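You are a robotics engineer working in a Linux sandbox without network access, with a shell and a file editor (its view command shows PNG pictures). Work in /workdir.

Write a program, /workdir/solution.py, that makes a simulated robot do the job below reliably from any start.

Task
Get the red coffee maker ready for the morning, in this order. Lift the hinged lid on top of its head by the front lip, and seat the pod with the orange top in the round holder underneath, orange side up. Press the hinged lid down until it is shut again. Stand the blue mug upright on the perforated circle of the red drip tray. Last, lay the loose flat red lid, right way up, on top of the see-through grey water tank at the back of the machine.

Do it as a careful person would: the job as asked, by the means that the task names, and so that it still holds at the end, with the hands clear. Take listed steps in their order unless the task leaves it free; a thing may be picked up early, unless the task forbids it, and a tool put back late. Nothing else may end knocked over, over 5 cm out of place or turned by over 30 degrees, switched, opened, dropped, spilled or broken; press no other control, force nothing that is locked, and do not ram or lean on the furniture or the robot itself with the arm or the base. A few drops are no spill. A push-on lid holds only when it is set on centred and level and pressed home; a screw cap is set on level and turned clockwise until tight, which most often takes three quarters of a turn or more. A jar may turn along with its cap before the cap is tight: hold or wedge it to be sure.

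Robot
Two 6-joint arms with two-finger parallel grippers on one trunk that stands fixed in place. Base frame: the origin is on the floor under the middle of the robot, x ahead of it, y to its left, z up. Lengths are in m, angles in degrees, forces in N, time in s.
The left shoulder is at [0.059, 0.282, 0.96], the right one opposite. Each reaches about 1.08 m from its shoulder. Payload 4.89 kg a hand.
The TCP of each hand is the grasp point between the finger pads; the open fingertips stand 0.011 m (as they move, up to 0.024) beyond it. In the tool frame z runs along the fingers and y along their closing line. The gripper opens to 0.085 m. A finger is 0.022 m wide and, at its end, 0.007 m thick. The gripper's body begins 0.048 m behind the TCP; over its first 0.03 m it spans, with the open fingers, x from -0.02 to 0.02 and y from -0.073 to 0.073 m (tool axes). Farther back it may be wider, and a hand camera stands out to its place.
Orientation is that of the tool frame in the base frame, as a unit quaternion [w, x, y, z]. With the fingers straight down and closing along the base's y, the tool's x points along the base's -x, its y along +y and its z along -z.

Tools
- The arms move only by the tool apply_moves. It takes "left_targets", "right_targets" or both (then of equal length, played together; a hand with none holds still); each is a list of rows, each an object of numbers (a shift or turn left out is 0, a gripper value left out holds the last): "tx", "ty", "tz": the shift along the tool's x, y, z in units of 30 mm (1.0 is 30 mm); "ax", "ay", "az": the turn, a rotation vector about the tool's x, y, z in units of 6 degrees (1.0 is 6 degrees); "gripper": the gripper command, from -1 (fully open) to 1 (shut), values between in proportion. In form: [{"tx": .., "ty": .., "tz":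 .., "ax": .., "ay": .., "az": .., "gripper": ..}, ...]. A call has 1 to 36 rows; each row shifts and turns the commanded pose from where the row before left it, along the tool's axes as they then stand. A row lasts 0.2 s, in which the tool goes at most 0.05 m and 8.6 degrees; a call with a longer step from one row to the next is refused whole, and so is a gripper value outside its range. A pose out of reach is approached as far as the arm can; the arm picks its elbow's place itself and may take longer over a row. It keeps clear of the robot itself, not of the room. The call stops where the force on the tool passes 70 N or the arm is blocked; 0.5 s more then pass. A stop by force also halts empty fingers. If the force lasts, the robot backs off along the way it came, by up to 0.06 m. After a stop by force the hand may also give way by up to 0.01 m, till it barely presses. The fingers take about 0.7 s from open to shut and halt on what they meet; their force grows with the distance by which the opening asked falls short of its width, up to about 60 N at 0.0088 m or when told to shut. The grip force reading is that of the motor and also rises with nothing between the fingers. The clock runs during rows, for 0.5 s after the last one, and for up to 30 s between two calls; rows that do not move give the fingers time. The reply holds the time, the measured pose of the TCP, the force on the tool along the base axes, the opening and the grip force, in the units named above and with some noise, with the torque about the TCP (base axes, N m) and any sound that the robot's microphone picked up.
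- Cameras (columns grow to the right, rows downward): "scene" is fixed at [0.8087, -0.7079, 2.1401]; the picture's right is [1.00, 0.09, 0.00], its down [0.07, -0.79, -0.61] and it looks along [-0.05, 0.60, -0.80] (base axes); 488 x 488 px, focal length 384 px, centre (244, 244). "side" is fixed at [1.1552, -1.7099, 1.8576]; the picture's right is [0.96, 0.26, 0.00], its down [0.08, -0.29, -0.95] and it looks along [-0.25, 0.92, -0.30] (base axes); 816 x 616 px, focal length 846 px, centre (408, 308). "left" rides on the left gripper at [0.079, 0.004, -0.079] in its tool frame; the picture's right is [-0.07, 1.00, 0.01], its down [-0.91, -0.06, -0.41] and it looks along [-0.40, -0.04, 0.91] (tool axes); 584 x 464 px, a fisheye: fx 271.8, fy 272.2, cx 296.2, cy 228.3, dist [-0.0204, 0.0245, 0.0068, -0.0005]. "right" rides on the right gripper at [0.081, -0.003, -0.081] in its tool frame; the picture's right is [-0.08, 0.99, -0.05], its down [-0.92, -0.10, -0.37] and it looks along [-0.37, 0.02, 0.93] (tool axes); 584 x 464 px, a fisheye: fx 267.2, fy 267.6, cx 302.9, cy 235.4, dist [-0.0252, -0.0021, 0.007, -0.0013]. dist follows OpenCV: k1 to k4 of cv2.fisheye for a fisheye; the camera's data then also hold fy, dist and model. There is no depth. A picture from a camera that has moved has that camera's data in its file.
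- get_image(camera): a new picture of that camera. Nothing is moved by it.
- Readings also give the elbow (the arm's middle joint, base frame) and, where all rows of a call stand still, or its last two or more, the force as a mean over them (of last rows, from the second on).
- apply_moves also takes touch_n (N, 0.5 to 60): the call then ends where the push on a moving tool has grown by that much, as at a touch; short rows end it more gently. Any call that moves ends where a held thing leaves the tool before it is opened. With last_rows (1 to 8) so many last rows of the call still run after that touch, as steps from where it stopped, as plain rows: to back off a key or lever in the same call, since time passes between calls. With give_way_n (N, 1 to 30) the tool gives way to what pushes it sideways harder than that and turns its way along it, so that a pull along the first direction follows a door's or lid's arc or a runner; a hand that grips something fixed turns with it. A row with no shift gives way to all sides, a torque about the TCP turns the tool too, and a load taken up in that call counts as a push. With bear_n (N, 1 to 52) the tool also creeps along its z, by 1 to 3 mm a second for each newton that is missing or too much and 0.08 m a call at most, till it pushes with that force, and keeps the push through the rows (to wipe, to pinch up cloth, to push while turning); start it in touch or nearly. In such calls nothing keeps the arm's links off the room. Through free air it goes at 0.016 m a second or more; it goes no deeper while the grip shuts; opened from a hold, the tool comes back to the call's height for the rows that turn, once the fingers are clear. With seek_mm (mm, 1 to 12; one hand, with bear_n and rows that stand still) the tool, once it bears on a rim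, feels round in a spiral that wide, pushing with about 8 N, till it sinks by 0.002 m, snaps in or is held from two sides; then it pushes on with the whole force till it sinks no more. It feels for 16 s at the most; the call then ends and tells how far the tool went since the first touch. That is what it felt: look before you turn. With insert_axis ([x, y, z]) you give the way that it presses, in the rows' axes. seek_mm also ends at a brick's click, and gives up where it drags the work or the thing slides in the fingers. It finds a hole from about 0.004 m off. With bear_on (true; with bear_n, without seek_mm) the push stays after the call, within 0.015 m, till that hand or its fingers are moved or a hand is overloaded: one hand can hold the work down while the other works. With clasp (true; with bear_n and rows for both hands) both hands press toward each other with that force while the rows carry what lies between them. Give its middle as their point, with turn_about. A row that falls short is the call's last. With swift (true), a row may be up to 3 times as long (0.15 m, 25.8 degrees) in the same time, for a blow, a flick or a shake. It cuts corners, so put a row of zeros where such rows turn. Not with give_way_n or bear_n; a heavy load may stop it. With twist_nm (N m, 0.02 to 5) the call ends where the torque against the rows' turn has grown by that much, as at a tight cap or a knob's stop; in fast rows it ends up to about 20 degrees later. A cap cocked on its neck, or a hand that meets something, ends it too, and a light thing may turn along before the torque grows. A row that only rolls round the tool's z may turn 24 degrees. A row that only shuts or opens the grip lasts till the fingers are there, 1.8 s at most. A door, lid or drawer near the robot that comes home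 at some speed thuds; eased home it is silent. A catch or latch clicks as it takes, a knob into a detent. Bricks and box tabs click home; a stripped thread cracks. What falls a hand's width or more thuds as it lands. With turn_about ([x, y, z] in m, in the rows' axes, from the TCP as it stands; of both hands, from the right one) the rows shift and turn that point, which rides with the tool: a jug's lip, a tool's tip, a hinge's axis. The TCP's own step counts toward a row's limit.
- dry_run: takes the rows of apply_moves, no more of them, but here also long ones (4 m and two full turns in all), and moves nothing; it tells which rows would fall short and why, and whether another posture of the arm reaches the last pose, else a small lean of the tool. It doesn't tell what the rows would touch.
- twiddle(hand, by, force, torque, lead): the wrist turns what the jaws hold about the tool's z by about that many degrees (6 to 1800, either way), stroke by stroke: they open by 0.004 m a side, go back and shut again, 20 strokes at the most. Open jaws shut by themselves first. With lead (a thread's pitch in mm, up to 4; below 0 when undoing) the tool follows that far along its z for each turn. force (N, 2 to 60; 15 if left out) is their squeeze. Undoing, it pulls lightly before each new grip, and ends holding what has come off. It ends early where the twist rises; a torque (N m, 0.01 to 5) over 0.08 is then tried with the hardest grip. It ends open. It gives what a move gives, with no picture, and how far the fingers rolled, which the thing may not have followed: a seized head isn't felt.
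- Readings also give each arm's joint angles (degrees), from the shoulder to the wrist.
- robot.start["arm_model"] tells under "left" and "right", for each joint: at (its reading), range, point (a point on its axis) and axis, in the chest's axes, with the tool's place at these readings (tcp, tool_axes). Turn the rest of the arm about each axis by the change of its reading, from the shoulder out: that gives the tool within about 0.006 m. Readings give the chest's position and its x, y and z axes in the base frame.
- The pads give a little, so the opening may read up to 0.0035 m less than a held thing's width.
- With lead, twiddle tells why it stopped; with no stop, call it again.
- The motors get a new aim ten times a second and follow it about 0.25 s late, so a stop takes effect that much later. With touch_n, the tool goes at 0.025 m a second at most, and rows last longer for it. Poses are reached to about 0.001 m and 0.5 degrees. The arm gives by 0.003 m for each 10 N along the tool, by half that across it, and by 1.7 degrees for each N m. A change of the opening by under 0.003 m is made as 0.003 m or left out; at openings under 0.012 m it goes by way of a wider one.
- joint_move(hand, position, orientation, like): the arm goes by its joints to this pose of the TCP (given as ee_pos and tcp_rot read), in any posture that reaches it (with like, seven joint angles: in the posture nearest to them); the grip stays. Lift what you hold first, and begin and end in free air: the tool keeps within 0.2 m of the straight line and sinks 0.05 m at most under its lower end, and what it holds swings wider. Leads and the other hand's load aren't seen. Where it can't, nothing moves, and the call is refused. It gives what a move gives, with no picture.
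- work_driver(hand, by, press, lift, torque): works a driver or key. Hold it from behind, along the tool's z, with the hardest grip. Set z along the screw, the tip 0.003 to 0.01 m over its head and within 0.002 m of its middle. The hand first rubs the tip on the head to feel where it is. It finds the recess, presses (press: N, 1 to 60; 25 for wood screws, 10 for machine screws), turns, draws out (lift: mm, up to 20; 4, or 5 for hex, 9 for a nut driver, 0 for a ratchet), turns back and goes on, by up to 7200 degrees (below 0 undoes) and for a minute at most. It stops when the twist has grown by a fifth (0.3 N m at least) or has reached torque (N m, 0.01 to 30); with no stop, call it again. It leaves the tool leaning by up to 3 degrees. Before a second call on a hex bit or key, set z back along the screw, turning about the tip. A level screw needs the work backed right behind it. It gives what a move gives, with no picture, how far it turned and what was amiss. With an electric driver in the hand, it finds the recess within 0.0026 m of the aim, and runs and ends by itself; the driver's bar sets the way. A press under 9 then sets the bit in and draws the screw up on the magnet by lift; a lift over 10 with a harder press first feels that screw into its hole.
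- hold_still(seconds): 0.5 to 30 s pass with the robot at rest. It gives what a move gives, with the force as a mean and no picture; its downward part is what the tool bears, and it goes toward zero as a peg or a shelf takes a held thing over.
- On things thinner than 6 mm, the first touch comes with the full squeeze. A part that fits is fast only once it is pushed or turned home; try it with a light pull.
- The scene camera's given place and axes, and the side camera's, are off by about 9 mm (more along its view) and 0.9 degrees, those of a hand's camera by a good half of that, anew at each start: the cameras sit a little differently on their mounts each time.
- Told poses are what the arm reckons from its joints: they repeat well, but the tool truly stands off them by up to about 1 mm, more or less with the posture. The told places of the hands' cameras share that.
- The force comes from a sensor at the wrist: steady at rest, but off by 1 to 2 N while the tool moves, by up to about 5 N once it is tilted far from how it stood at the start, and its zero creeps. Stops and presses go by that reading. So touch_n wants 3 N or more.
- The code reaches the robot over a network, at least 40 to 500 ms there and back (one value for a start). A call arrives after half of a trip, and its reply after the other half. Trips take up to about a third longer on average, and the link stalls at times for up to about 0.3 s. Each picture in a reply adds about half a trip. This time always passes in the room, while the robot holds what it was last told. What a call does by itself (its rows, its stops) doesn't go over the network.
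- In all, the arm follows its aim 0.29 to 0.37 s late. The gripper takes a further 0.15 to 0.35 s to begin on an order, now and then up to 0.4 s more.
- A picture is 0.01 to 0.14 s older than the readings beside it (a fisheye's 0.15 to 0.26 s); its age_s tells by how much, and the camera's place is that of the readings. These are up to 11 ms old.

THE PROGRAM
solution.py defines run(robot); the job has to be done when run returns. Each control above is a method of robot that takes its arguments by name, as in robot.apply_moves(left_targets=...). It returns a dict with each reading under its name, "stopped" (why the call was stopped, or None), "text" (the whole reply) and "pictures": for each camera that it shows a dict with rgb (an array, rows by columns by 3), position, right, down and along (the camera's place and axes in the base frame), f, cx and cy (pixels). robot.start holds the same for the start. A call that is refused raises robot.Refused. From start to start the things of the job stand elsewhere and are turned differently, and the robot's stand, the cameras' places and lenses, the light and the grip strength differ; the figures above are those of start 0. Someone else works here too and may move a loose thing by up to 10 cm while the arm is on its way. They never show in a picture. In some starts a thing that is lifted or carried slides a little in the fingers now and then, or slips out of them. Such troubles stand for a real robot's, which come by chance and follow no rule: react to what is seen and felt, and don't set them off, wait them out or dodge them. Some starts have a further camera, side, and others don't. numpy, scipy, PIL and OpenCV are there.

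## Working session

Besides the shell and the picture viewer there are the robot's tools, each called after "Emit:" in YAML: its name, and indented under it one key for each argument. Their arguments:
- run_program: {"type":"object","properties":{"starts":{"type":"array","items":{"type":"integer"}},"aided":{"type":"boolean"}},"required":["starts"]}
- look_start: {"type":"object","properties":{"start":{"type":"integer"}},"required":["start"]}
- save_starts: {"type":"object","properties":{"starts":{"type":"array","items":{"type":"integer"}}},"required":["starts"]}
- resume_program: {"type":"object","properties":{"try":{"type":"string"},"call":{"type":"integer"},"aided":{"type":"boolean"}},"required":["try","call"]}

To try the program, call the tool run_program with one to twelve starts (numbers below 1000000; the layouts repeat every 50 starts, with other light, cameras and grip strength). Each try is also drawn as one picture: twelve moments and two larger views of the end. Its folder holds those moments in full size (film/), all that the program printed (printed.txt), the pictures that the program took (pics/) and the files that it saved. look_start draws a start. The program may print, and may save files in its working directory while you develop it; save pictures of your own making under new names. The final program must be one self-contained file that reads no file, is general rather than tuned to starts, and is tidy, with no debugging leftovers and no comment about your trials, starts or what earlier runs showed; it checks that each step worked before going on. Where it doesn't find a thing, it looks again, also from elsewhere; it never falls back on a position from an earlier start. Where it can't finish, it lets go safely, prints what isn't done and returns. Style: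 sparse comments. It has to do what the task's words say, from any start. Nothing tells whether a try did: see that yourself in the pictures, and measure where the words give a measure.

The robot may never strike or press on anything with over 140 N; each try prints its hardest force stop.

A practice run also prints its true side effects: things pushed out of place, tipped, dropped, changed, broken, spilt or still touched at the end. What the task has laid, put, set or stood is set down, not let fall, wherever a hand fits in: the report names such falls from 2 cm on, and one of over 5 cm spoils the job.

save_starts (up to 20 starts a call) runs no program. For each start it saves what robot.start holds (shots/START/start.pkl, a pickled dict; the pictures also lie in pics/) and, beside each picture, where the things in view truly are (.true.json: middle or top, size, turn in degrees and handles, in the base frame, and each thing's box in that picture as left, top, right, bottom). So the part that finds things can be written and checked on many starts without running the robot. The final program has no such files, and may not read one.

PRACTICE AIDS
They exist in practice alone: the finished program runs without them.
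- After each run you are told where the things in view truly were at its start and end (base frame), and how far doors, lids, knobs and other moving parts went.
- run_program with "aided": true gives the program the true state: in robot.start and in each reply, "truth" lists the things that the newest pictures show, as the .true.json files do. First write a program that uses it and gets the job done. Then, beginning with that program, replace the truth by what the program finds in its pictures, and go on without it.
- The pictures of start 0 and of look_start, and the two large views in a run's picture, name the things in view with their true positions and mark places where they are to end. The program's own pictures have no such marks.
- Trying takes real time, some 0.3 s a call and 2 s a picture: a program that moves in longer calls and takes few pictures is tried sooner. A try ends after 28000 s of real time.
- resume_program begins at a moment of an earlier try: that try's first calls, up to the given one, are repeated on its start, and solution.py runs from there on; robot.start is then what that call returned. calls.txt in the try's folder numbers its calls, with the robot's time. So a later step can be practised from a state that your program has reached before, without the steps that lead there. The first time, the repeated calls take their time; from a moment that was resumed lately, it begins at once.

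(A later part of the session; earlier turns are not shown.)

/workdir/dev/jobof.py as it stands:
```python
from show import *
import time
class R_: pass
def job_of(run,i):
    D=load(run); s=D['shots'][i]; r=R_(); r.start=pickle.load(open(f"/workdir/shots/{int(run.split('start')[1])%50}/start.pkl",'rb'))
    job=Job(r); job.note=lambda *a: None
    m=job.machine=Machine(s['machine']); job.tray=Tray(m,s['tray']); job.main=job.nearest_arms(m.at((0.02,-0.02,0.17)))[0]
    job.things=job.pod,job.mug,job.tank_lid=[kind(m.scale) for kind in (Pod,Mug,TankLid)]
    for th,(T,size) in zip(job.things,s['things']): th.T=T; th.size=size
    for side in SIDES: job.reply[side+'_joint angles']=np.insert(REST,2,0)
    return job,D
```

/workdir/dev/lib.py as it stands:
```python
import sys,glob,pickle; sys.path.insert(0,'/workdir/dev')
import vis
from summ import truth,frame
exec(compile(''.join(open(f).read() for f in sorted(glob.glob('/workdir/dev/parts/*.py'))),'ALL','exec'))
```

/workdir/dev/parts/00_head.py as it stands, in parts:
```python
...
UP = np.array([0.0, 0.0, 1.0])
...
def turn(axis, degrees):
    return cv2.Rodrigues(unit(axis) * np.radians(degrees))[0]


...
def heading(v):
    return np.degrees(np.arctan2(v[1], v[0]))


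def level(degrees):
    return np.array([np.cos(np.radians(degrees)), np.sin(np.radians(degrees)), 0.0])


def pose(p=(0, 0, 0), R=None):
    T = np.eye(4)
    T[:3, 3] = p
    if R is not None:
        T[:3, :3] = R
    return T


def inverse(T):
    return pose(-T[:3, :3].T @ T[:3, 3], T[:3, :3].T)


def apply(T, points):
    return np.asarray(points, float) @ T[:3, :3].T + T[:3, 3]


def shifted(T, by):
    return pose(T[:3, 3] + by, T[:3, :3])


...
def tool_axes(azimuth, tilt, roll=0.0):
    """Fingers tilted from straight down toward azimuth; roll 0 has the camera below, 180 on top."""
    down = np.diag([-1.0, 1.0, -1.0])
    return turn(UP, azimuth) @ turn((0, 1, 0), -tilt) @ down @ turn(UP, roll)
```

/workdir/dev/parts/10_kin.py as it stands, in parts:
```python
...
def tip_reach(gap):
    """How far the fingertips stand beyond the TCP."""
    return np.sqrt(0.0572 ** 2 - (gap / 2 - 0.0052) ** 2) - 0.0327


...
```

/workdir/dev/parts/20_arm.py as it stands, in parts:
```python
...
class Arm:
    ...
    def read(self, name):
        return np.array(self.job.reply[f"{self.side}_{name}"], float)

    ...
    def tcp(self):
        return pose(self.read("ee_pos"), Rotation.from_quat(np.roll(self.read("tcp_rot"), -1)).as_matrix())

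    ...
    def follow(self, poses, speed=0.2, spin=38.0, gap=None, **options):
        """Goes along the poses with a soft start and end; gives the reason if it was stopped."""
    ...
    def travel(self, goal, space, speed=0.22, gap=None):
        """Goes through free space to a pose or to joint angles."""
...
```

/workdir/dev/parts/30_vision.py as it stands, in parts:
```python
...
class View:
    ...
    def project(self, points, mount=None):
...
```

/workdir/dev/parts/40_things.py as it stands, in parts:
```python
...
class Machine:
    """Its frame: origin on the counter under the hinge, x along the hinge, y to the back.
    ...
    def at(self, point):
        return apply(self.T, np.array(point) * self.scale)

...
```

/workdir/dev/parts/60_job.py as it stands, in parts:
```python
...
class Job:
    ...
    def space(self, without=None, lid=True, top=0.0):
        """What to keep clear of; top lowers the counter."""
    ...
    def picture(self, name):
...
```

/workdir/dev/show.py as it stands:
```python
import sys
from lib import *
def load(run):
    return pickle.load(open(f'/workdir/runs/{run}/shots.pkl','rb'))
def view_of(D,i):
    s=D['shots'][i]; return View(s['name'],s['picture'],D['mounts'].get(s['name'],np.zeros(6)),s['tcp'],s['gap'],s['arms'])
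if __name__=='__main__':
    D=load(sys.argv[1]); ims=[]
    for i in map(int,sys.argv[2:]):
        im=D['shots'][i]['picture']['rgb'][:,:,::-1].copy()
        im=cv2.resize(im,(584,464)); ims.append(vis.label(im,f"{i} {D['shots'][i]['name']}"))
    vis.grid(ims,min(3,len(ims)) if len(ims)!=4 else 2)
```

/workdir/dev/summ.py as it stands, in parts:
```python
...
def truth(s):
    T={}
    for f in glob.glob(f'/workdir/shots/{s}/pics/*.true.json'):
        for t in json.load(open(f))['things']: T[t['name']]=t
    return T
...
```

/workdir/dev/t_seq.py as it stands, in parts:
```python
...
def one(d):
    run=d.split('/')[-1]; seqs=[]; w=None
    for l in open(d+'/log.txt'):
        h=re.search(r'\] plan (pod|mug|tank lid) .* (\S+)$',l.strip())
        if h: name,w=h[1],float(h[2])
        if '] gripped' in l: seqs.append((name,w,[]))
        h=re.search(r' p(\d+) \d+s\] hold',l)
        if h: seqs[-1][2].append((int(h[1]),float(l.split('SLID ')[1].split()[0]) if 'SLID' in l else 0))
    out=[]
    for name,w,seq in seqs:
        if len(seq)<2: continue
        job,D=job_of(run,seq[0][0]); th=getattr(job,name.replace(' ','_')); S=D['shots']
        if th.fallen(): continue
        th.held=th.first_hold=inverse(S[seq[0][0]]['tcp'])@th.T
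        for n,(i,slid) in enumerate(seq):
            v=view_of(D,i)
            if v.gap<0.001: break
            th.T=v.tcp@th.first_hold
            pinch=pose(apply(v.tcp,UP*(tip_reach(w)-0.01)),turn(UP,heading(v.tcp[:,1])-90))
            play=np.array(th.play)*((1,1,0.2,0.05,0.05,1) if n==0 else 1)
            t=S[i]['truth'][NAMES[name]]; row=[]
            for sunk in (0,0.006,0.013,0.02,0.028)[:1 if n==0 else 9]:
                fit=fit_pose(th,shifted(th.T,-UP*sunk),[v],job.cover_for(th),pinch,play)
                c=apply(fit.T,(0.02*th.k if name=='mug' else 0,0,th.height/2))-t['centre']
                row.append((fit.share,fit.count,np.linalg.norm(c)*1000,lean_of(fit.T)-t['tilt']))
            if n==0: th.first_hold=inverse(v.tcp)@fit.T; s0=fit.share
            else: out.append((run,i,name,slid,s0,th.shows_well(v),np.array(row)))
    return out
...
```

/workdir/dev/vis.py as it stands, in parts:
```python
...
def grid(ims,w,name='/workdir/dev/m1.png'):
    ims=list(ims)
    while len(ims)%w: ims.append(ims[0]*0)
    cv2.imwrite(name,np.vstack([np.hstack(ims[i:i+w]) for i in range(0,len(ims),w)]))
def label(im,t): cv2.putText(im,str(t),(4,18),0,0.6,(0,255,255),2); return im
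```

Emit:
resume_program:
  try: "038_start103"
  call: 17
  aided: true

```text
start 103: the program ran to its end; ended at 73 s after 36 calls; force stops 0; side effects: brewer is still touched; brewer lid is still touched; picture: runs/039_start103/film.png
truly, at the start (base frame, m): coffee maker lid middle [0.865, 0.152, 1.221], turned to -0.0 degrees (shut 0.0, open 80.0); mild coffee pod middle [0.772, -0.064, 0.944], turned -103.0 degrees; pod holder top [0.857, 0.138, 1.162], turned -31.0 degrees; mug middle [0.606, -0.477, 0.97], turned 37.0 degrees; drip tray top [0.843, 0.116, 0.957], turned -28.0 degrees; water tank lid middle [0.864, -0.128, 0.933], turned 71.0 degrees; coffee maker water tank middle [0.96, 0.27, 1.075], turned 149.0 degrees
truly, at the end (base frame, m): coffee maker lid middle [0.865, 0.153, 1.225], turned to 4.2 degrees (shut 0.0, open 80.0); mild coffee pod middle [0.772, -0.064, 0.944], turned -103.0 degrees; pod holder top [0.856, 0.138, 1.162], turned -31.0 degrees; mug middle [0.606, -0.477, 0.97], turned 37.0 degrees; drip tray top [0.843, 0.116, 0.957], turned -28.0 degrees; water tank lid middle [0.864, -0.128, 0.933], turned 71.0 degrees; coffee maker water tank middle [0.959, 0.269, 1.075], turned 149.0 degrees; pod coffee maker middle [0.914, 0.195, 1.06], turned -31.0 degrees; eight ounce brew button middle [0.938, 0.134, 1.074], slid to -0.0 (shut 0.0, open 0.002); six ounce brew button middle [0.938, 0.134, 1.043], slid to -0.0 (shut 0.0, open 0.002); coffee maker power button middle [0.938, 0.134, 1.008], slid to -0.0 (shut 0.0, open 0.002); coffee maker drip tray middle [0.859, 0.105, 0.94], turned -28.0 degrees; tap lever middle [1.039, 0.005, 0.979], turned to 0.0 degrees (shut 0.0, open 55.0); tap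 spout middle [1.128, -0.056, 1.239], turned to 0.0 degrees (shut 0.0, open -60.0); paper towel roll middle [1.15, 0.384, 1.076], turned 5.0 degrees
truly, parts that move: coffee maker lid turns from 0 (shut) to 80 (open) degrees: -0 at the start, -0 to 4.2 on the way, 4.2 at the end; eight ounce brew button slides from 0 (shut) to 2 (open) mm: -0 at the start, -0 to -0 on the way, -0 at the end; six ounce brew button slides from 0 (shut) to 2 (open) mm: -0 at the start, -0 to -0 on the way, -0 at the end; coffee maker power button slides from 0 (shut) to 2 (open) mm: -0 at the start, -0 to -0 on the way, -0 at the end; tap lever turns from 0 (shut) to 55 (open) degrees: 0 at the start, 0 to 0 on the way, 0 at the end; tap spout turns from 0 (shut) to -60 (open) degrees: 0 at the start, 0 to 0 on the way, 0 at the end
0 -0.0 [0. 1. 1.] [-4.4 -3.9  2.5] [ 0.45  0.26 -0.02] 80.3
15 0.0 [0. 1. 1.] [-2.9 -4.5 -0.2] [ 0.36  0.39 -0.01] 80.3
25 0.0 [-1.  1.  1.] [-4.5 -6.2 -6.7] [0.48 0.43 0.15] 81.3
30 0.4 [0. 2. 1.] [ -3.8  -3.8 -10. ] [0.42 0.51 0.81] 81.3
35 4.0 [-1.  1.  1.] [-4.2 -3.5  0.8] [0.16 0.48 0.01] 80.3
40 2.6 [-1.  1.  1.] [-3.5 -4.7 -0.1] [0.18 0.46 0.01] 80.3
45 2.7 [-1.  1.  1.] [-4.9 -5.2  1.5] [ 0.23  0.49 -0.03] 80.3
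50 3.2 [-1.  1.  1.] [-3.4 -4.6  1.9] [0.07 0.46 0.  ] 80.3
55 3.6 [-1.  1.  1.] [-4.6 -1.   2.4] [0.05 0.47 0.05] 80.0
60 3.9 [-1.  1.  1.] [-3.8 -2.5  5.1] [-0.03  0.46 -0.05] 80.0
70 4.2 [-1.  1.  1.] [-3.5 -2.9  6.4] [-0.14  0.49 -0.15] 80.3
80 4.2 [-1.  1.  1.] [-4.  -2.   5.4] [-0.2   0.41 -0.13] 80.3
```

```bash
cd /workdir/dev; cat > b_tw.py <<'E'
def state(job,tag):
    job.picture('scene'); job.picture('left'); L=job.truth['coffee maker lid']; m=job.machine; a=job.main
    print(tag,L['now'],np.round((L['pivot']-m.at(m.HINGE))*1000),np.round(a.force,1),np.round(a.read('moment')@a.tcp[:3,:3],2),round(a.gap*1000,1),job.truth['coffee maker water tank']['tilt'])
def body(job):
    arm=job.main; gap=0.08; P=arm.tcp
    fingertip=apply(P,(0,-np.sign(P[2,1])*(gap/2+0.0035),0)); about=pose(fingertip,P[:3,:3])
    state(job,45)
    for part in (5,10,15,25,35):
        arm.follow([about@pose(R=turn(UP,-part))@inverse(about)@P],0.02,12); state(job,45+part)
E
python3 mkexp.py 038_start103 8 b_tw.py
```

```text
(no output)
```

Emit:
resume_program:
  try: "038_start103"
  call: 18
  aided: true

```text
start 103: the program ran to its end; ended at 64 s after 18 calls; force stops 0; side effects: brewer is still touched; brewer lid is still touched; picture: runs/040_start103/film.png
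truly, at the start (base frame, m): coffee maker lid middle [0.865, 0.152, 1.221], turned to -0.0 degrees (shut 0.0, open 80.0); mild coffee pod middle [0.772, -0.064, 0.944], turned -103.0 degrees; pod holder top [0.857, 0.138, 1.162], turned -31.0 degrees; mug middle [0.606, -0.477, 0.97], turned 37.0 degrees; drip tray top [0.843, 0.116, 0.957], turned -28.0 degrees; water tank lid middle [0.864, -0.128, 0.933], turned 71.0 degrees; coffee maker water tank middle [0.96, 0.27, 1.075], turned 149.0 degrees
truly, at the end (base frame, m): coffee maker lid middle [0.866, 0.158, 1.223], turned to 0.1 degrees (shut 0.0, open 80.0); mild coffee pod middle [0.772, -0.064, 0.944], turned -103.0 degrees; pod holder top [0.857, 0.144, 1.164], turned -32.0 degrees; mug middle [0.606, -0.477, 0.97], turned 37.0 degrees; drip tray top [0.843, 0.116, 0.957], turned -28.0 degrees; water tank lid middle [0.864, -0.128, 0.933], turned 71.0 degrees; coffee maker water tank middle [0.961, 0.273, 1.076], turned 148.0 degrees; eight ounce brew button middle [0.938, 0.138, 1.076], slid to -0.0 (shut 0.0, open 0.002); pod coffee maker middle [0.914, 0.199, 1.062], turned -32.0 degrees; six ounce brew button middle [0.938, 0.138, 1.045], slid to -0.0 (shut 0.0, open 0.002); coffee maker power button middle [0.937, 0.138, 1.01], slid to -0.0 (shut 0.0, open 0.002); coffee maker drip tray middle [0.859, 0.105, 0.94], turned -28.0 degrees; tap lever middle [1.039, 0.005, 0.979], turned to 0.0 degrees (shut 0.0, open 55.0); tap spout middle [1.128, -0.056, 1.239], turned to 0.0 degrees (shut 0.0, open -60.0); paper towel roll middle [1.15, 0.384, 1.076], turned 5.0 degrees
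truly, parts that move: coffee maker lid turns from 0 (shut) to 80 (open) degrees: -0 at the start, -0 to 0.1 on the way, 0.1 at the end; eight ounce brew button slides from 0 (shut) to 2 (open) mm: -0 at the start, -0 to -0 on the way, -0 at the end; six ounce brew button slides from 0 (shut) to 2 (open) mm: -0 at the start, -0 to -0 on the way, -0 at the end; coffee maker power button slides from 0 (shut) to 2 (open) mm: -0 at the start, -0 to -0 on the way, -0 at the end; tap spout turns from 0 (shut) to -60 (open) degrees: 0 at the start, 0 to 0 on the way, 0 at the end; tap lever turns from 0 (shut) to 55 (open) degrees: 0 at the start, 0 to 0 on the way, 0 at the end
45 0.0 [1. 2. 1.] [-6.8 -5.9 -7.4] [0.31 0.5  0.28] 81.3 0
50 0.0 [1. 3. 1.] [-6.6 -5.8 -7.7] [0.3  0.62 0.36] 81.3 0
55 0.0 [2. 4. 2.] [ -4.6  -4.  -11.2] [0.13 0.64 0.52] 80.9 1
60 0.1 [1. 4. 2.] [ -3.5  -2.9 -13.2] [0.   0.63 0.58] 80.9 1
70 0.1 [1. 5. 2.] [ -2.4  -3.7 -12.1] [-0.03  0.67  0.56] 80.9 1
80 0.1 [1. 6. 2.] [ -3.7  -5.  -10.4] [-0.13  0.62  0.49] 80.3 1
```

```bash
cd /workdir/dev; cat > v7.py <<'E'
from show import *
ims=[]
for a in sys.argv[1:]:
    run,idx=a.split(':'); D=load(run)
    for j in map(int,idx.split(',')):
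        v=view_of(D,j); s=D['shots'][j]
        tips=[apply(v.tcp,(0,sg*0.0435,0.005)) for sg in (-1,1)]; c=min(tips,key=lambda p:p[2])
        p=v.project(c[None])[0]; h=85; S=230/h
        M=np.array([[S,0,-S*(p[0]-h)],[0,S,-S*(p[1]-h)]]); im=cv2.warpAffine(s['picture']['rgb'][:,:,::-1],M,(460,)*2,flags=cv2.INTER_CUBIC)
        ims.append(vis.label((255*(im/255)**0.6).astype(np.uint8),f'{run[:3]} {j}'))
vis.grid(ims,3)
E
python3 v7.py 039_start103:1,7,13 040_start103:1,7,11
```

```text
(no output)
```

View /workdir/dev/m1.png

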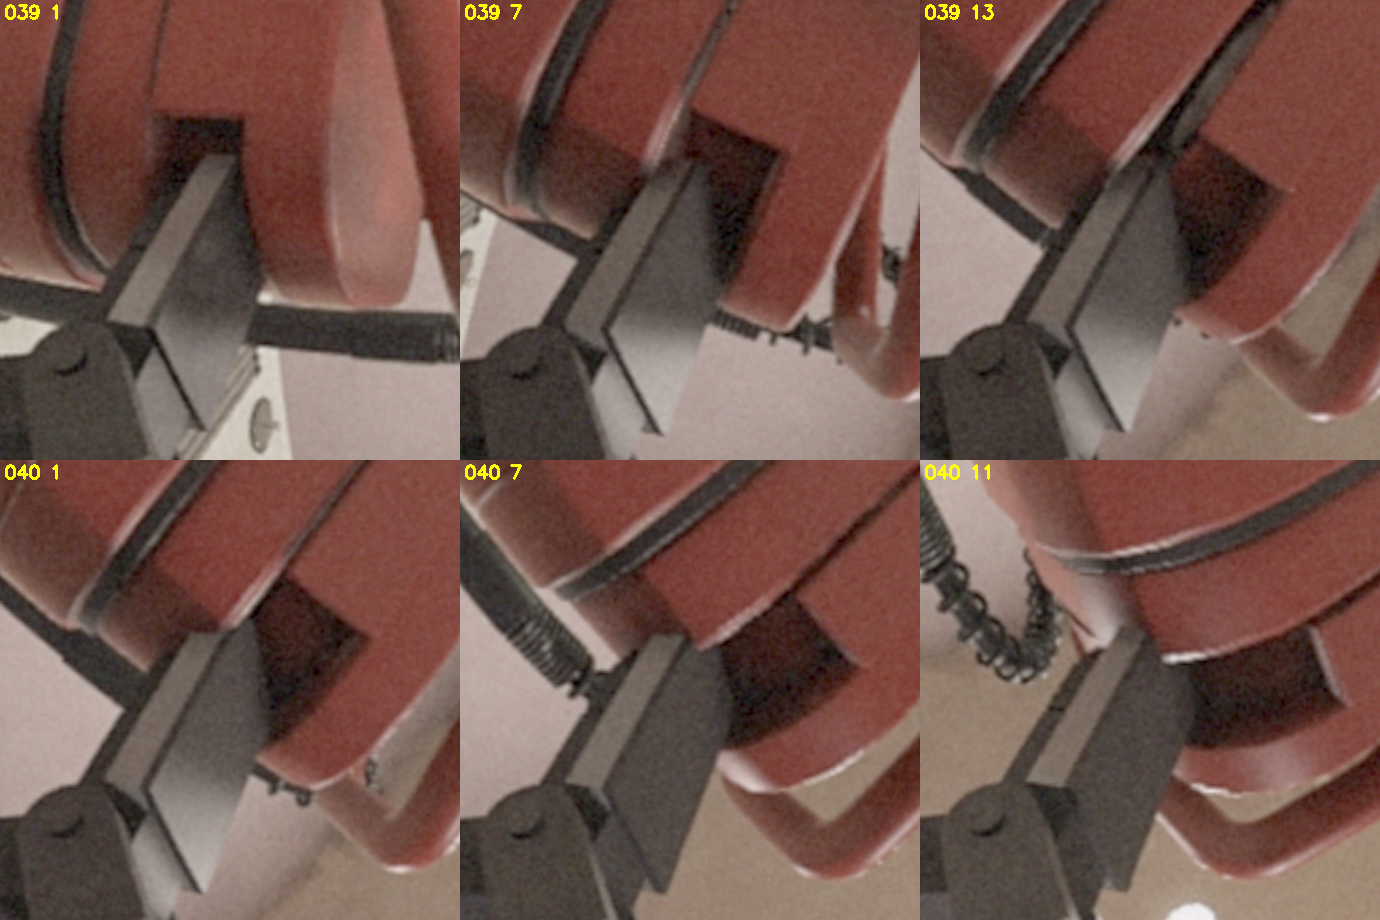

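```bash
cd /workdir/dev; cat > b_pr.py <<'E'
def body(job):
    arm=job.main; job.picture('scene'); job.picture('left'); L=job.truth['coffee maker lid']; m=job.machine
    m=job.machine=Machine([*L['pivot'][:2],L['pivot'][2]-0.298*m.scale,heading(-np.array(L['axis'])),m.scale,L['now']])
    R=m.T[:3,:3]@tool_axes(60,45,180-40)
    corner=min([np.array([x,y,tip_reach(0)]) for x in(-0.011,0.011) for y in (-0.007,0.007)],key=lambda c:(R@c)[2])
    first=True
    for ang in (215,235,270,180):
        out=[]
        for r in (0.036,0.042,0.046,0.049,0.052,0.055):
            p=m.at(m.HOLDER*(1,1,0)+level(ang)*r+UP*m.HOLDER_RIM); T=pose(p-R@corner,R)
            if first: arm.travel(shifted(T,UP*0.04),job.space(),gap=0); first=False
            arm.follow([shifted(T,UP*0.004)],0.03)
            arm.follow([shifted(T,-UP*0.007)],0.004,touch_n=4)
            out.append(round((arm.tcp[2,3]-T[2,3])*1000,1))
            arm.follow([shifted(T,UP*0.004)],0.03)
        print(ang,*out)
E
python3 mkexp.py 038_start103 16 b_pr.py
```

```text
(no output)
```

Emit:
resume_program:
  try: "038_start103"
  call: 47
  aided: true

```text
start 103: the program ran to its end; ended at 292 s after 77 calls; force stops 0; side effects: drip tray was pushed out of place; brewer was pushed out of place; picture: runs/041_start103/film.png
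truly, at the start (base frame, m): coffee maker lid middle [0.865, 0.152, 1.221], turned to -0.0 degrees (shut 0.0, open 80.0); mild coffee pod middle [0.772, -0.064, 0.944], turned -103.0 degrees; pod holder top [0.857, 0.138, 1.162], turned -31.0 degrees; mug middle [0.606, -0.477, 0.97], turned 37.0 degrees; drip tray top [0.843, 0.116, 0.957], turned -28.0 degrees; water tank lid middle [0.864, -0.128, 0.933], turned 71.0 degrees; coffee maker water tank middle [0.96, 0.27, 1.075], turned 149.0 degrees
truly, at the end (base frame, m): coffee maker lid middle [0.838, 0.178, 1.258], turned to 77.1 degrees (shut 0.0, open 80.0); mild coffee pod middle [0.772, -0.064, 0.944], turned -103.0 degrees; pod holder top [0.794, 0.112, 1.162], turned -34.0 degrees; mug middle [0.606, -0.477, 0.97], turned 37.0 degrees; drip tray top [0.775, 0.05, 0.957], turned -41.0 degrees; water tank lid middle [0.864, -0.128, 0.933], turned 71.0 degrees; coffee maker water tank middle [0.903, 0.239, 1.075], turned 146.0 degrees; eight ounce brew button middle [0.876, 0.105, 1.074], slid to -0.0 (shut 0.0, open 0.002); pod coffee maker middle [0.854, 0.166, 1.06], turned -34.0 degrees; six ounce brew button middle [0.876, 0.105, 1.043], slid to -0.0 (shut 0.0, open 0.002); coffee maker power button middle [0.876, 0.105, 1.008], slid to -0.0 (shut 0.0, open 0.002); coffee maker drip tray middle [0.788, 0.036, 0.94], turned -41.0 degrees; tap lever middle [1.039, 0.005, 0.979], turned to 0.0 degrees (shut 0.0, open 55.0); tap spout middle [1.128, -0.056, 1.239], turned to 0.0 degrees (shut 0.0, open -60.0)
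truly, parts that move: coffee maker lid turns from 0 (shut) to 80 (open) degrees: -0 at the start, -0 to 77.1 on the way, 77.1 at the end; eight ounce brew button slides from 0 (shut) to 2 (open) mm: -0 at the start, -0 to -0 on the way, -0 at the end; six ounce brew button slides from 0 (shut) to 2 (open) mm: -0 at the start, -0 to -0 on the way, -0 at the end; coffee maker power button slides from 0 (shut) to 2 (open) mm: -0 at the start, -0 to -0 on the way, -0 at the end; tap spout turns from 0 (shut) to -60 (open) degrees: 0 at the start, 0 to 0 on the way, 0 at the end; tap lever turns from 0 (shut) to 55 (open) degrees: 0 at the start, 0 to 0 on the way, 0 at the end
215 -3.1 -3.1 -3.1 -2.8 -4.1 -6.0
235 -2.9 -3.0 -2.9 -3.0 -4.3 -6.5
270 -2.9 -3.1 -2.9 -3.5 -5.8 -6.4
180 -2.9 -3.1 -2.9 -2.9 -3.0 -5.3
```

```bash
cd /workdir/runs; grep -h "recheck failed" 03[03458]_start*/log.txt | sed -E 's/ +/ /g' | cut -c1-110; cd /workdir/dev;  f(){ grep -E "^\[($2) " /workdir/runs/$1/log.txt | sed -E 's/ +/ /g; s/\[ /[/g; s/ size \[[^]]*\]//; s/ yaw 0.0//' | cut -c1-150; echo; }; f 038_start102 "4[0-9]|28[6-9]|29[0-9]|30[0-6]"; f 038_start108 "10[3-9]|11[0-9]"
```

```text
[58 p24 126s] recheck failed fit 0.39/80 angle 76.9 /76.1 err [-0.4 -0.7 0.4] yaw 0.3
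[52 p22 128s] recheck failed fit 0.32/73 angle 76.6 /76.0 err [-0.6 -0.7 -0.3] yaw -0.1
[56 p23 124s] recheck failed fit 0.34/71 angle 76.2 /76.6 err [ 0.3 -0.6 1.1] yaw -0.2
[56 p23 128s] recheck failed fit 0.35/77 angle 77.6 /76.8 err [1. 1.1 2. ] yaw 0.3
[55 p23 124s] recheck failed fit 0.42/77 angle 76.2 /75.7 err [-0.7 -0.4 0.1] yaw -0.0
[56 p23 128s] recheck failed fit 0.37/66 angle 77.1 /76.1 err [-0.7 -0.4 1.4] yaw 0.2
[56 p23 126s] recheck failed fit 0.35/85 angle 77.7 /76.8 err [1.6 0.2 2.3] yaw 0.3
[54 p23 117s] recheck failed fit 0.43/79 angle 75.9 /75.5 err [-1.1 -0.4 0.3] yaw -0.2
[58 p24 138s] recheck failed fit 0.42/72 angle 77.1 /76.3 err [ 1. -1. 0.9] yaw 0.4
[52 p22 117s] recheck failed fit 0.38/71 angle 77.7 /76.6 err [-0.2 0.4 0. ] yaw 0.3
[74 p30 155s] recheck failed fit 0.39/80 angle 76.2 /76.4 err [ 1.4 -0.3 0.9] yaw 0.8
[54 p22 134s] recheck failed fit 0.40/75 angle 76.9 /76.6 err [-0.1 0.6 0.4] yaw 0.6
[58 p24 124s] recheck failed fit 0.34/80 angle 77.1 /76.7 err [ 0.3 -0.9 0.2] yaw 0.4
[71 p29 157s] recheck failed fit 0.43/115 angle 77.0 /76.0 err [-0.3 -1.2 0.4] yaw 0.2
[23 p9 57s] recheck failed fit 0.11/35 angle 0.0 /0.1 err [120.6 29.4 -2. ] yaw 14.6
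[56 p23 128s] recheck failed fit 0.31/84 angle 77.3 /76.4 err [ 0.4 -0.4 1.2] yaw 1.0
[88 p38 177s] recheck failed fit 0.34/77 angle 76.9 /76.4 err [ 0.3 -0.8 0.5] yaw -0.1
[58 p24 122s] recheck failed fit 0.38/76 angle 76.1 /76.0 err [-0.7 0.1 0.9] yaw 0.3
[40 p16 107s] hold fit 0.86/50 [0.2 0.8 -0.4 -0. 0. -0.3] 0.0445 pod err [0.1 0.5 0.8] lean 0.0/0
[42 p17 110s] hold fit 0.91/53 [0. -0.1 -0.4 0. -0.1 0. ] 0.0445 pod err [0.1 0.7 0.5] lean 0.0/0
[44 p18 113s] hold fit 0.72/41 [-0. -0. -0.1 -0. -0.5 -0. ] 0.0445 pod err [-0.5 1.4 0.6] lean 0.5/0
[46 p19 116s] hold fit 0.47/27 [-0. -0. -0.2 0.1 -0.2 0. ] 0.0445 pod err [-0.9 1.2 0.4] lean 0.6/1
[47 p19 119s] STOP stopped in row 8 (left hand): the held thing left the tool; the commanded pose is now the measured one
[49 p20 121s] hold fit 0.00/0 [0. 0. 0. 0. 0. 0.] 0.0395 SLID 185.6 pod err [9.4 -117.9 143.4] lean 0.2/82
[286 p121 642s] gripped 0.0076 69.3 [0.8 0.9 0.1]
[287 p122 642s] hold fit 0.95/149 [0.6 0.8 0. 0. -0.1 0.3] 0.0076 tank lid err [-0.2 0.8 0.7] yaw 0.5 lean 0.2/0
[289 p123 644s] hold fit 0.95/150 [0.1 0. -0.1 -0.3 -0.3 -0. ] 0.0076 tank lid err [0.8 0.8 1.3] yaw 0.4 lean 0.4/0
[291 p124 648s] hold fit 0.97/153 [0.3 -0.1 -2.5 -0.1 -0.6 -0. ] 0.0076 SLID 2.9 tank lid err [0.7 0.8 1.1] yaw 0.3 lean 0.2/0
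[293 p125 651s] hold fit 0.96/139 [0.1 0. -2.6 -0.1 -0.6 -0.1] 0.0076 SLID 2.8 tank lid err [0.7 0.1 0.8] yaw 0.5 lean 0.1/0
[295 p126 654s] hold fit 0.95/146 [-0.3 -0.1 -2.9 -0.6 -0.5 -0.1] 0.0076 SLID 3.6 tank lid err [0.4 0.5 1.4] yaw -0.3 lean 0.4/0
[297 p127 658s] hold fit 0.97/150 [0.2 -0.3 -2.5 0. -0.6 -0.1] 0.0076 SLID 2.5 tank lid err [0.8 -0.3 0.7] yaw -0.0 lean 0.5/0
[299 p128 661s] hold fit 0.97/107 [-0.6 -0.1 -1.3 -0.2 -2.2 -0. ] 0.0076 SLID 3.0 tank lid err [0.5 0.6 2.3] yaw 0.1 lean 1.7/0
[301 p129 664s] hold fit 1.00/100 [-0.5 -0. -1.5 -0.2 -1.9 -0.3] 0.0076 SLID 2.6 tank lid err [0.2 -0.1 1.6] yaw 0.1 lean 0.5/2
[302 p129 667s] SOUND heard: thud
[302 p129 667s] STOP stopped in row 8 (left hand): the held thing left the tool; the commanded pose is now the measured one
[303 p129 669s] SOUND heard: thud
[304 p130 669s] hold fit 0.00/0 [0. 0. 0. 0. 0. 0.] 0.0 SLID 1319.2 tank lid err [699.1 237. 1094.4] yaw -0.4 lean 1.7/0
[306 p130 674s] TROUBLE the tank lid is not in the hand

[104 p43 198s] hover fit 0.88/53 [0.0016 0.8097]
[104 p43 198s] pick pod err [-2.1 -1.5 1.3] lean 0.0/0
[105 p43 202s] down [0.1 -2.2 3.8] [0.0006 0.1348]
[107 p44 209s] gripped 0.0436 3.7 [0.5 -1.7 3.8]
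[108 p45 209s] hold fit 0.59/32 [-0.2 0.1 -0.6 0. 0. -0. ] 0.0436 pod err [-2.4 -0.6 0.7] lean 0.0/0
[110 p46 210s] hold fit 0.63/34 [-0.1 -0.1 -0. 0.1 0.1 0. ] 0.0436 pod err [-2.2 -0.7 1.1] lean 0.3/0
[112 p47 213s] hold fit 0.85/46 [0.1 -0.2 -0.1 0.8 0.5 0.1] 0.0436 pod err [-2.3 -1.4 1.1] lean 0.6/0
[114 p48 215s] hold fit 0.51/27 [-0. -0. -0.2 0.3 0.4 0. ] 0.0436 pod err [-2.3 -0.8 1.1] lean 0.4/1
[115 p48 217s] SOUND heard: thud
[115 p48 217s] STOP stopped in row 8 (left hand): the held thing left the tool; the commanded pose is now the measured one
[116 p48 220s] SOUND heard: thud
[117 p49 220s] hold fit 0.00/0 [0. 0. 0. 0. 0. 0.] 0.0396 SLID 1088.0 pod err [252.3 -76.4 1055.7] lean 0.6/82
[119 p49 224s] TROUBLE the pod is not in the hand
```

```bash
cd /workdir/runs; grep -h "PUT drop" 03[12]*/log.txt | sed -E 's/.*PUT drop //' | tr '\n' '|'; cd /workdir/dev; cat > t_path.py <<'E'
from jobof import *
import re
np.set_printoptions(precision=0,suppress=True,linewidth=200)
N={'pod':'mild coffee pod','tank lid':'water tank lid'}
for run in sys.argv[1:]:
    job,D=job_of(run,12); m=job.machine; out=''
    for l in open(f'/workdir/runs/{run}/log.txt'):
        h=re.search(r'\] plan (pod|mug|tank lid)',l)
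        if h: name=h[1]; out+='\n'+name if name in N else ''
        h=re.search(r' p(\d+) (\d+)s\] hold',l)
        if h and name in N: out+=f" {h[2]}s"+str(np.round(apply(inverse(m.along_counter),D['shots'][int(h[1])]['truth'][N[name]]['centre'])*100).astype(int).tolist()).replace(' ','')
    print(run,round(m.scale,2),out)
E
python3 t_path.py 038_start102 038_start108 038_start110 038_start109
```

```text
h0.02 tilt 0 moved 0.01 z 0.020|h0.29 tilt 82 moved 0.09 z 0.018|h0.04 tilt 0 moved 0.02 z 0.021|h0.11 tilt 82 moved 0.07 z 0.019|h0.02 tilt 82 moved 0.08 z 0.019|h0.02 tilt 0 moved 0.01 z 0.021|h0.11 tilt 0 moved 0.00 z 0.130|h0.22 tilt 82 moved 0.06 z 0.019|h0.25 tilt 82 moved 0.06 z 0.019|h0.09 tilt 82 moved 0.09 z 0.021|h0.24 tilt 82 moved 0.23 z 0.021|h0.22 tilt 82 moved 0.06 z 0.021|h0.22 tilt 82 moved 0.09 z 0.021|038_start102 0.91 
pod 107s[-15,-29,2] 110s[-15,-29,4] 113s[-17,-15,4] 116s[-19,-3,4] 121s[-19,9,2]
pod 351s[-19,9,2] 354s[-19,9,4] 358s[-16,-4,3] 361s[-13,-16,5] 364s[-8,-22,5] 369s[-2,-26,4]
pod 414s[-4,-26,2] 417s[-4,-26,4] 421s[-10,-29,4] 424s[-15,-33,4] 428s[-18,-36,4]
pod 464s[-18,-36,2] 466s[-18,-36,4] 469s[-19,-25,4] 472s[-19,-13,4] 475s[-20,-3,4] 478s[-20,-3,19] 482s[-20,-3,31] 485s[-10,-5,31] 490s[-3,-6,31]
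tank lid 642s[-1,-36,1] 644s[-2,-36,3] 648s[-9,-28,4] 651s[-17,-15,7] 654s[-19,-3,5] 658s[-16,8,3] 661s[-16,8,15] 664s[-16,8,27] 669s[-78,-7,-80]
038_start108 0.92 
pod 90s[-19,-24,2] 92s[-19,-24,4] 96s[-16,-18,2]
pod 122s[-16,-18,2] 124s[-16,-18,4] 129s[-18,-28,4]
pod 169s[-19,-27,2] 171s[-19,-27,4] 174s[-15,-27,4] 176s[-13,-28,4] 179s[-11,-28,4]
pod 209s[-11,-28,2] 210s[-11,-28,4] 213s[-15,-15,5] 215s[-16,-3,4] 220s[-42,5,-89]
038_start110 1.02 
pod 101s[-7,-31,2] 103s[-7,-31,4] 106s[-13,-20,4] 108s[-18,-11,4] 110s[-14,-4,4] 113s[-13,-4,19] 115s[-13,-4,34] 118s[-9,-5,34] 122s[-3,-7,34]
tank lid 241s[2,-46,1] 242s[2,-46,3] 250s[-12,-41,3]
tank lid 277s[-12,-41,1] 279s[-12,-41,3] 284s[-14,-35,1]
tank lid 310s[-14,-35,1] 312s[-14,-35,3] 315s[-17,-22,5] 317s[-19,-9,7] 319s[-18,2,6] 322s[-15,10,3] 324s[-15,10,17] 327s[-15,10,30] 329s[-5,10,32] 335s[6,8,30]
038_start109 0.99 
pod 110s[-14,-35,2] 112s[-14,-35,4] 115s[-15,-23,4] 117s[-16,-14,4] 120s[-17,-4,4] 122s[-17,-4,19] 125s[-17,-4,33] 127s[-10,-6,33] 132s[-3,-7,33]
tank lid
tank lid 288s[4,-40,1] 290s[5,-40,3] 295s[-4,-39,3]
tank lid 325s[-4,-39,1] 327s[-4,-39,3] 331s[-13,-26,3] 334s[-21,-13,3] 336s[-21,-2,3] 339s[-16,8,3] 341s[-16,8,17] 344s[-16,8,29] 346s[-6,10,31] 353s[6,8,29]
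```

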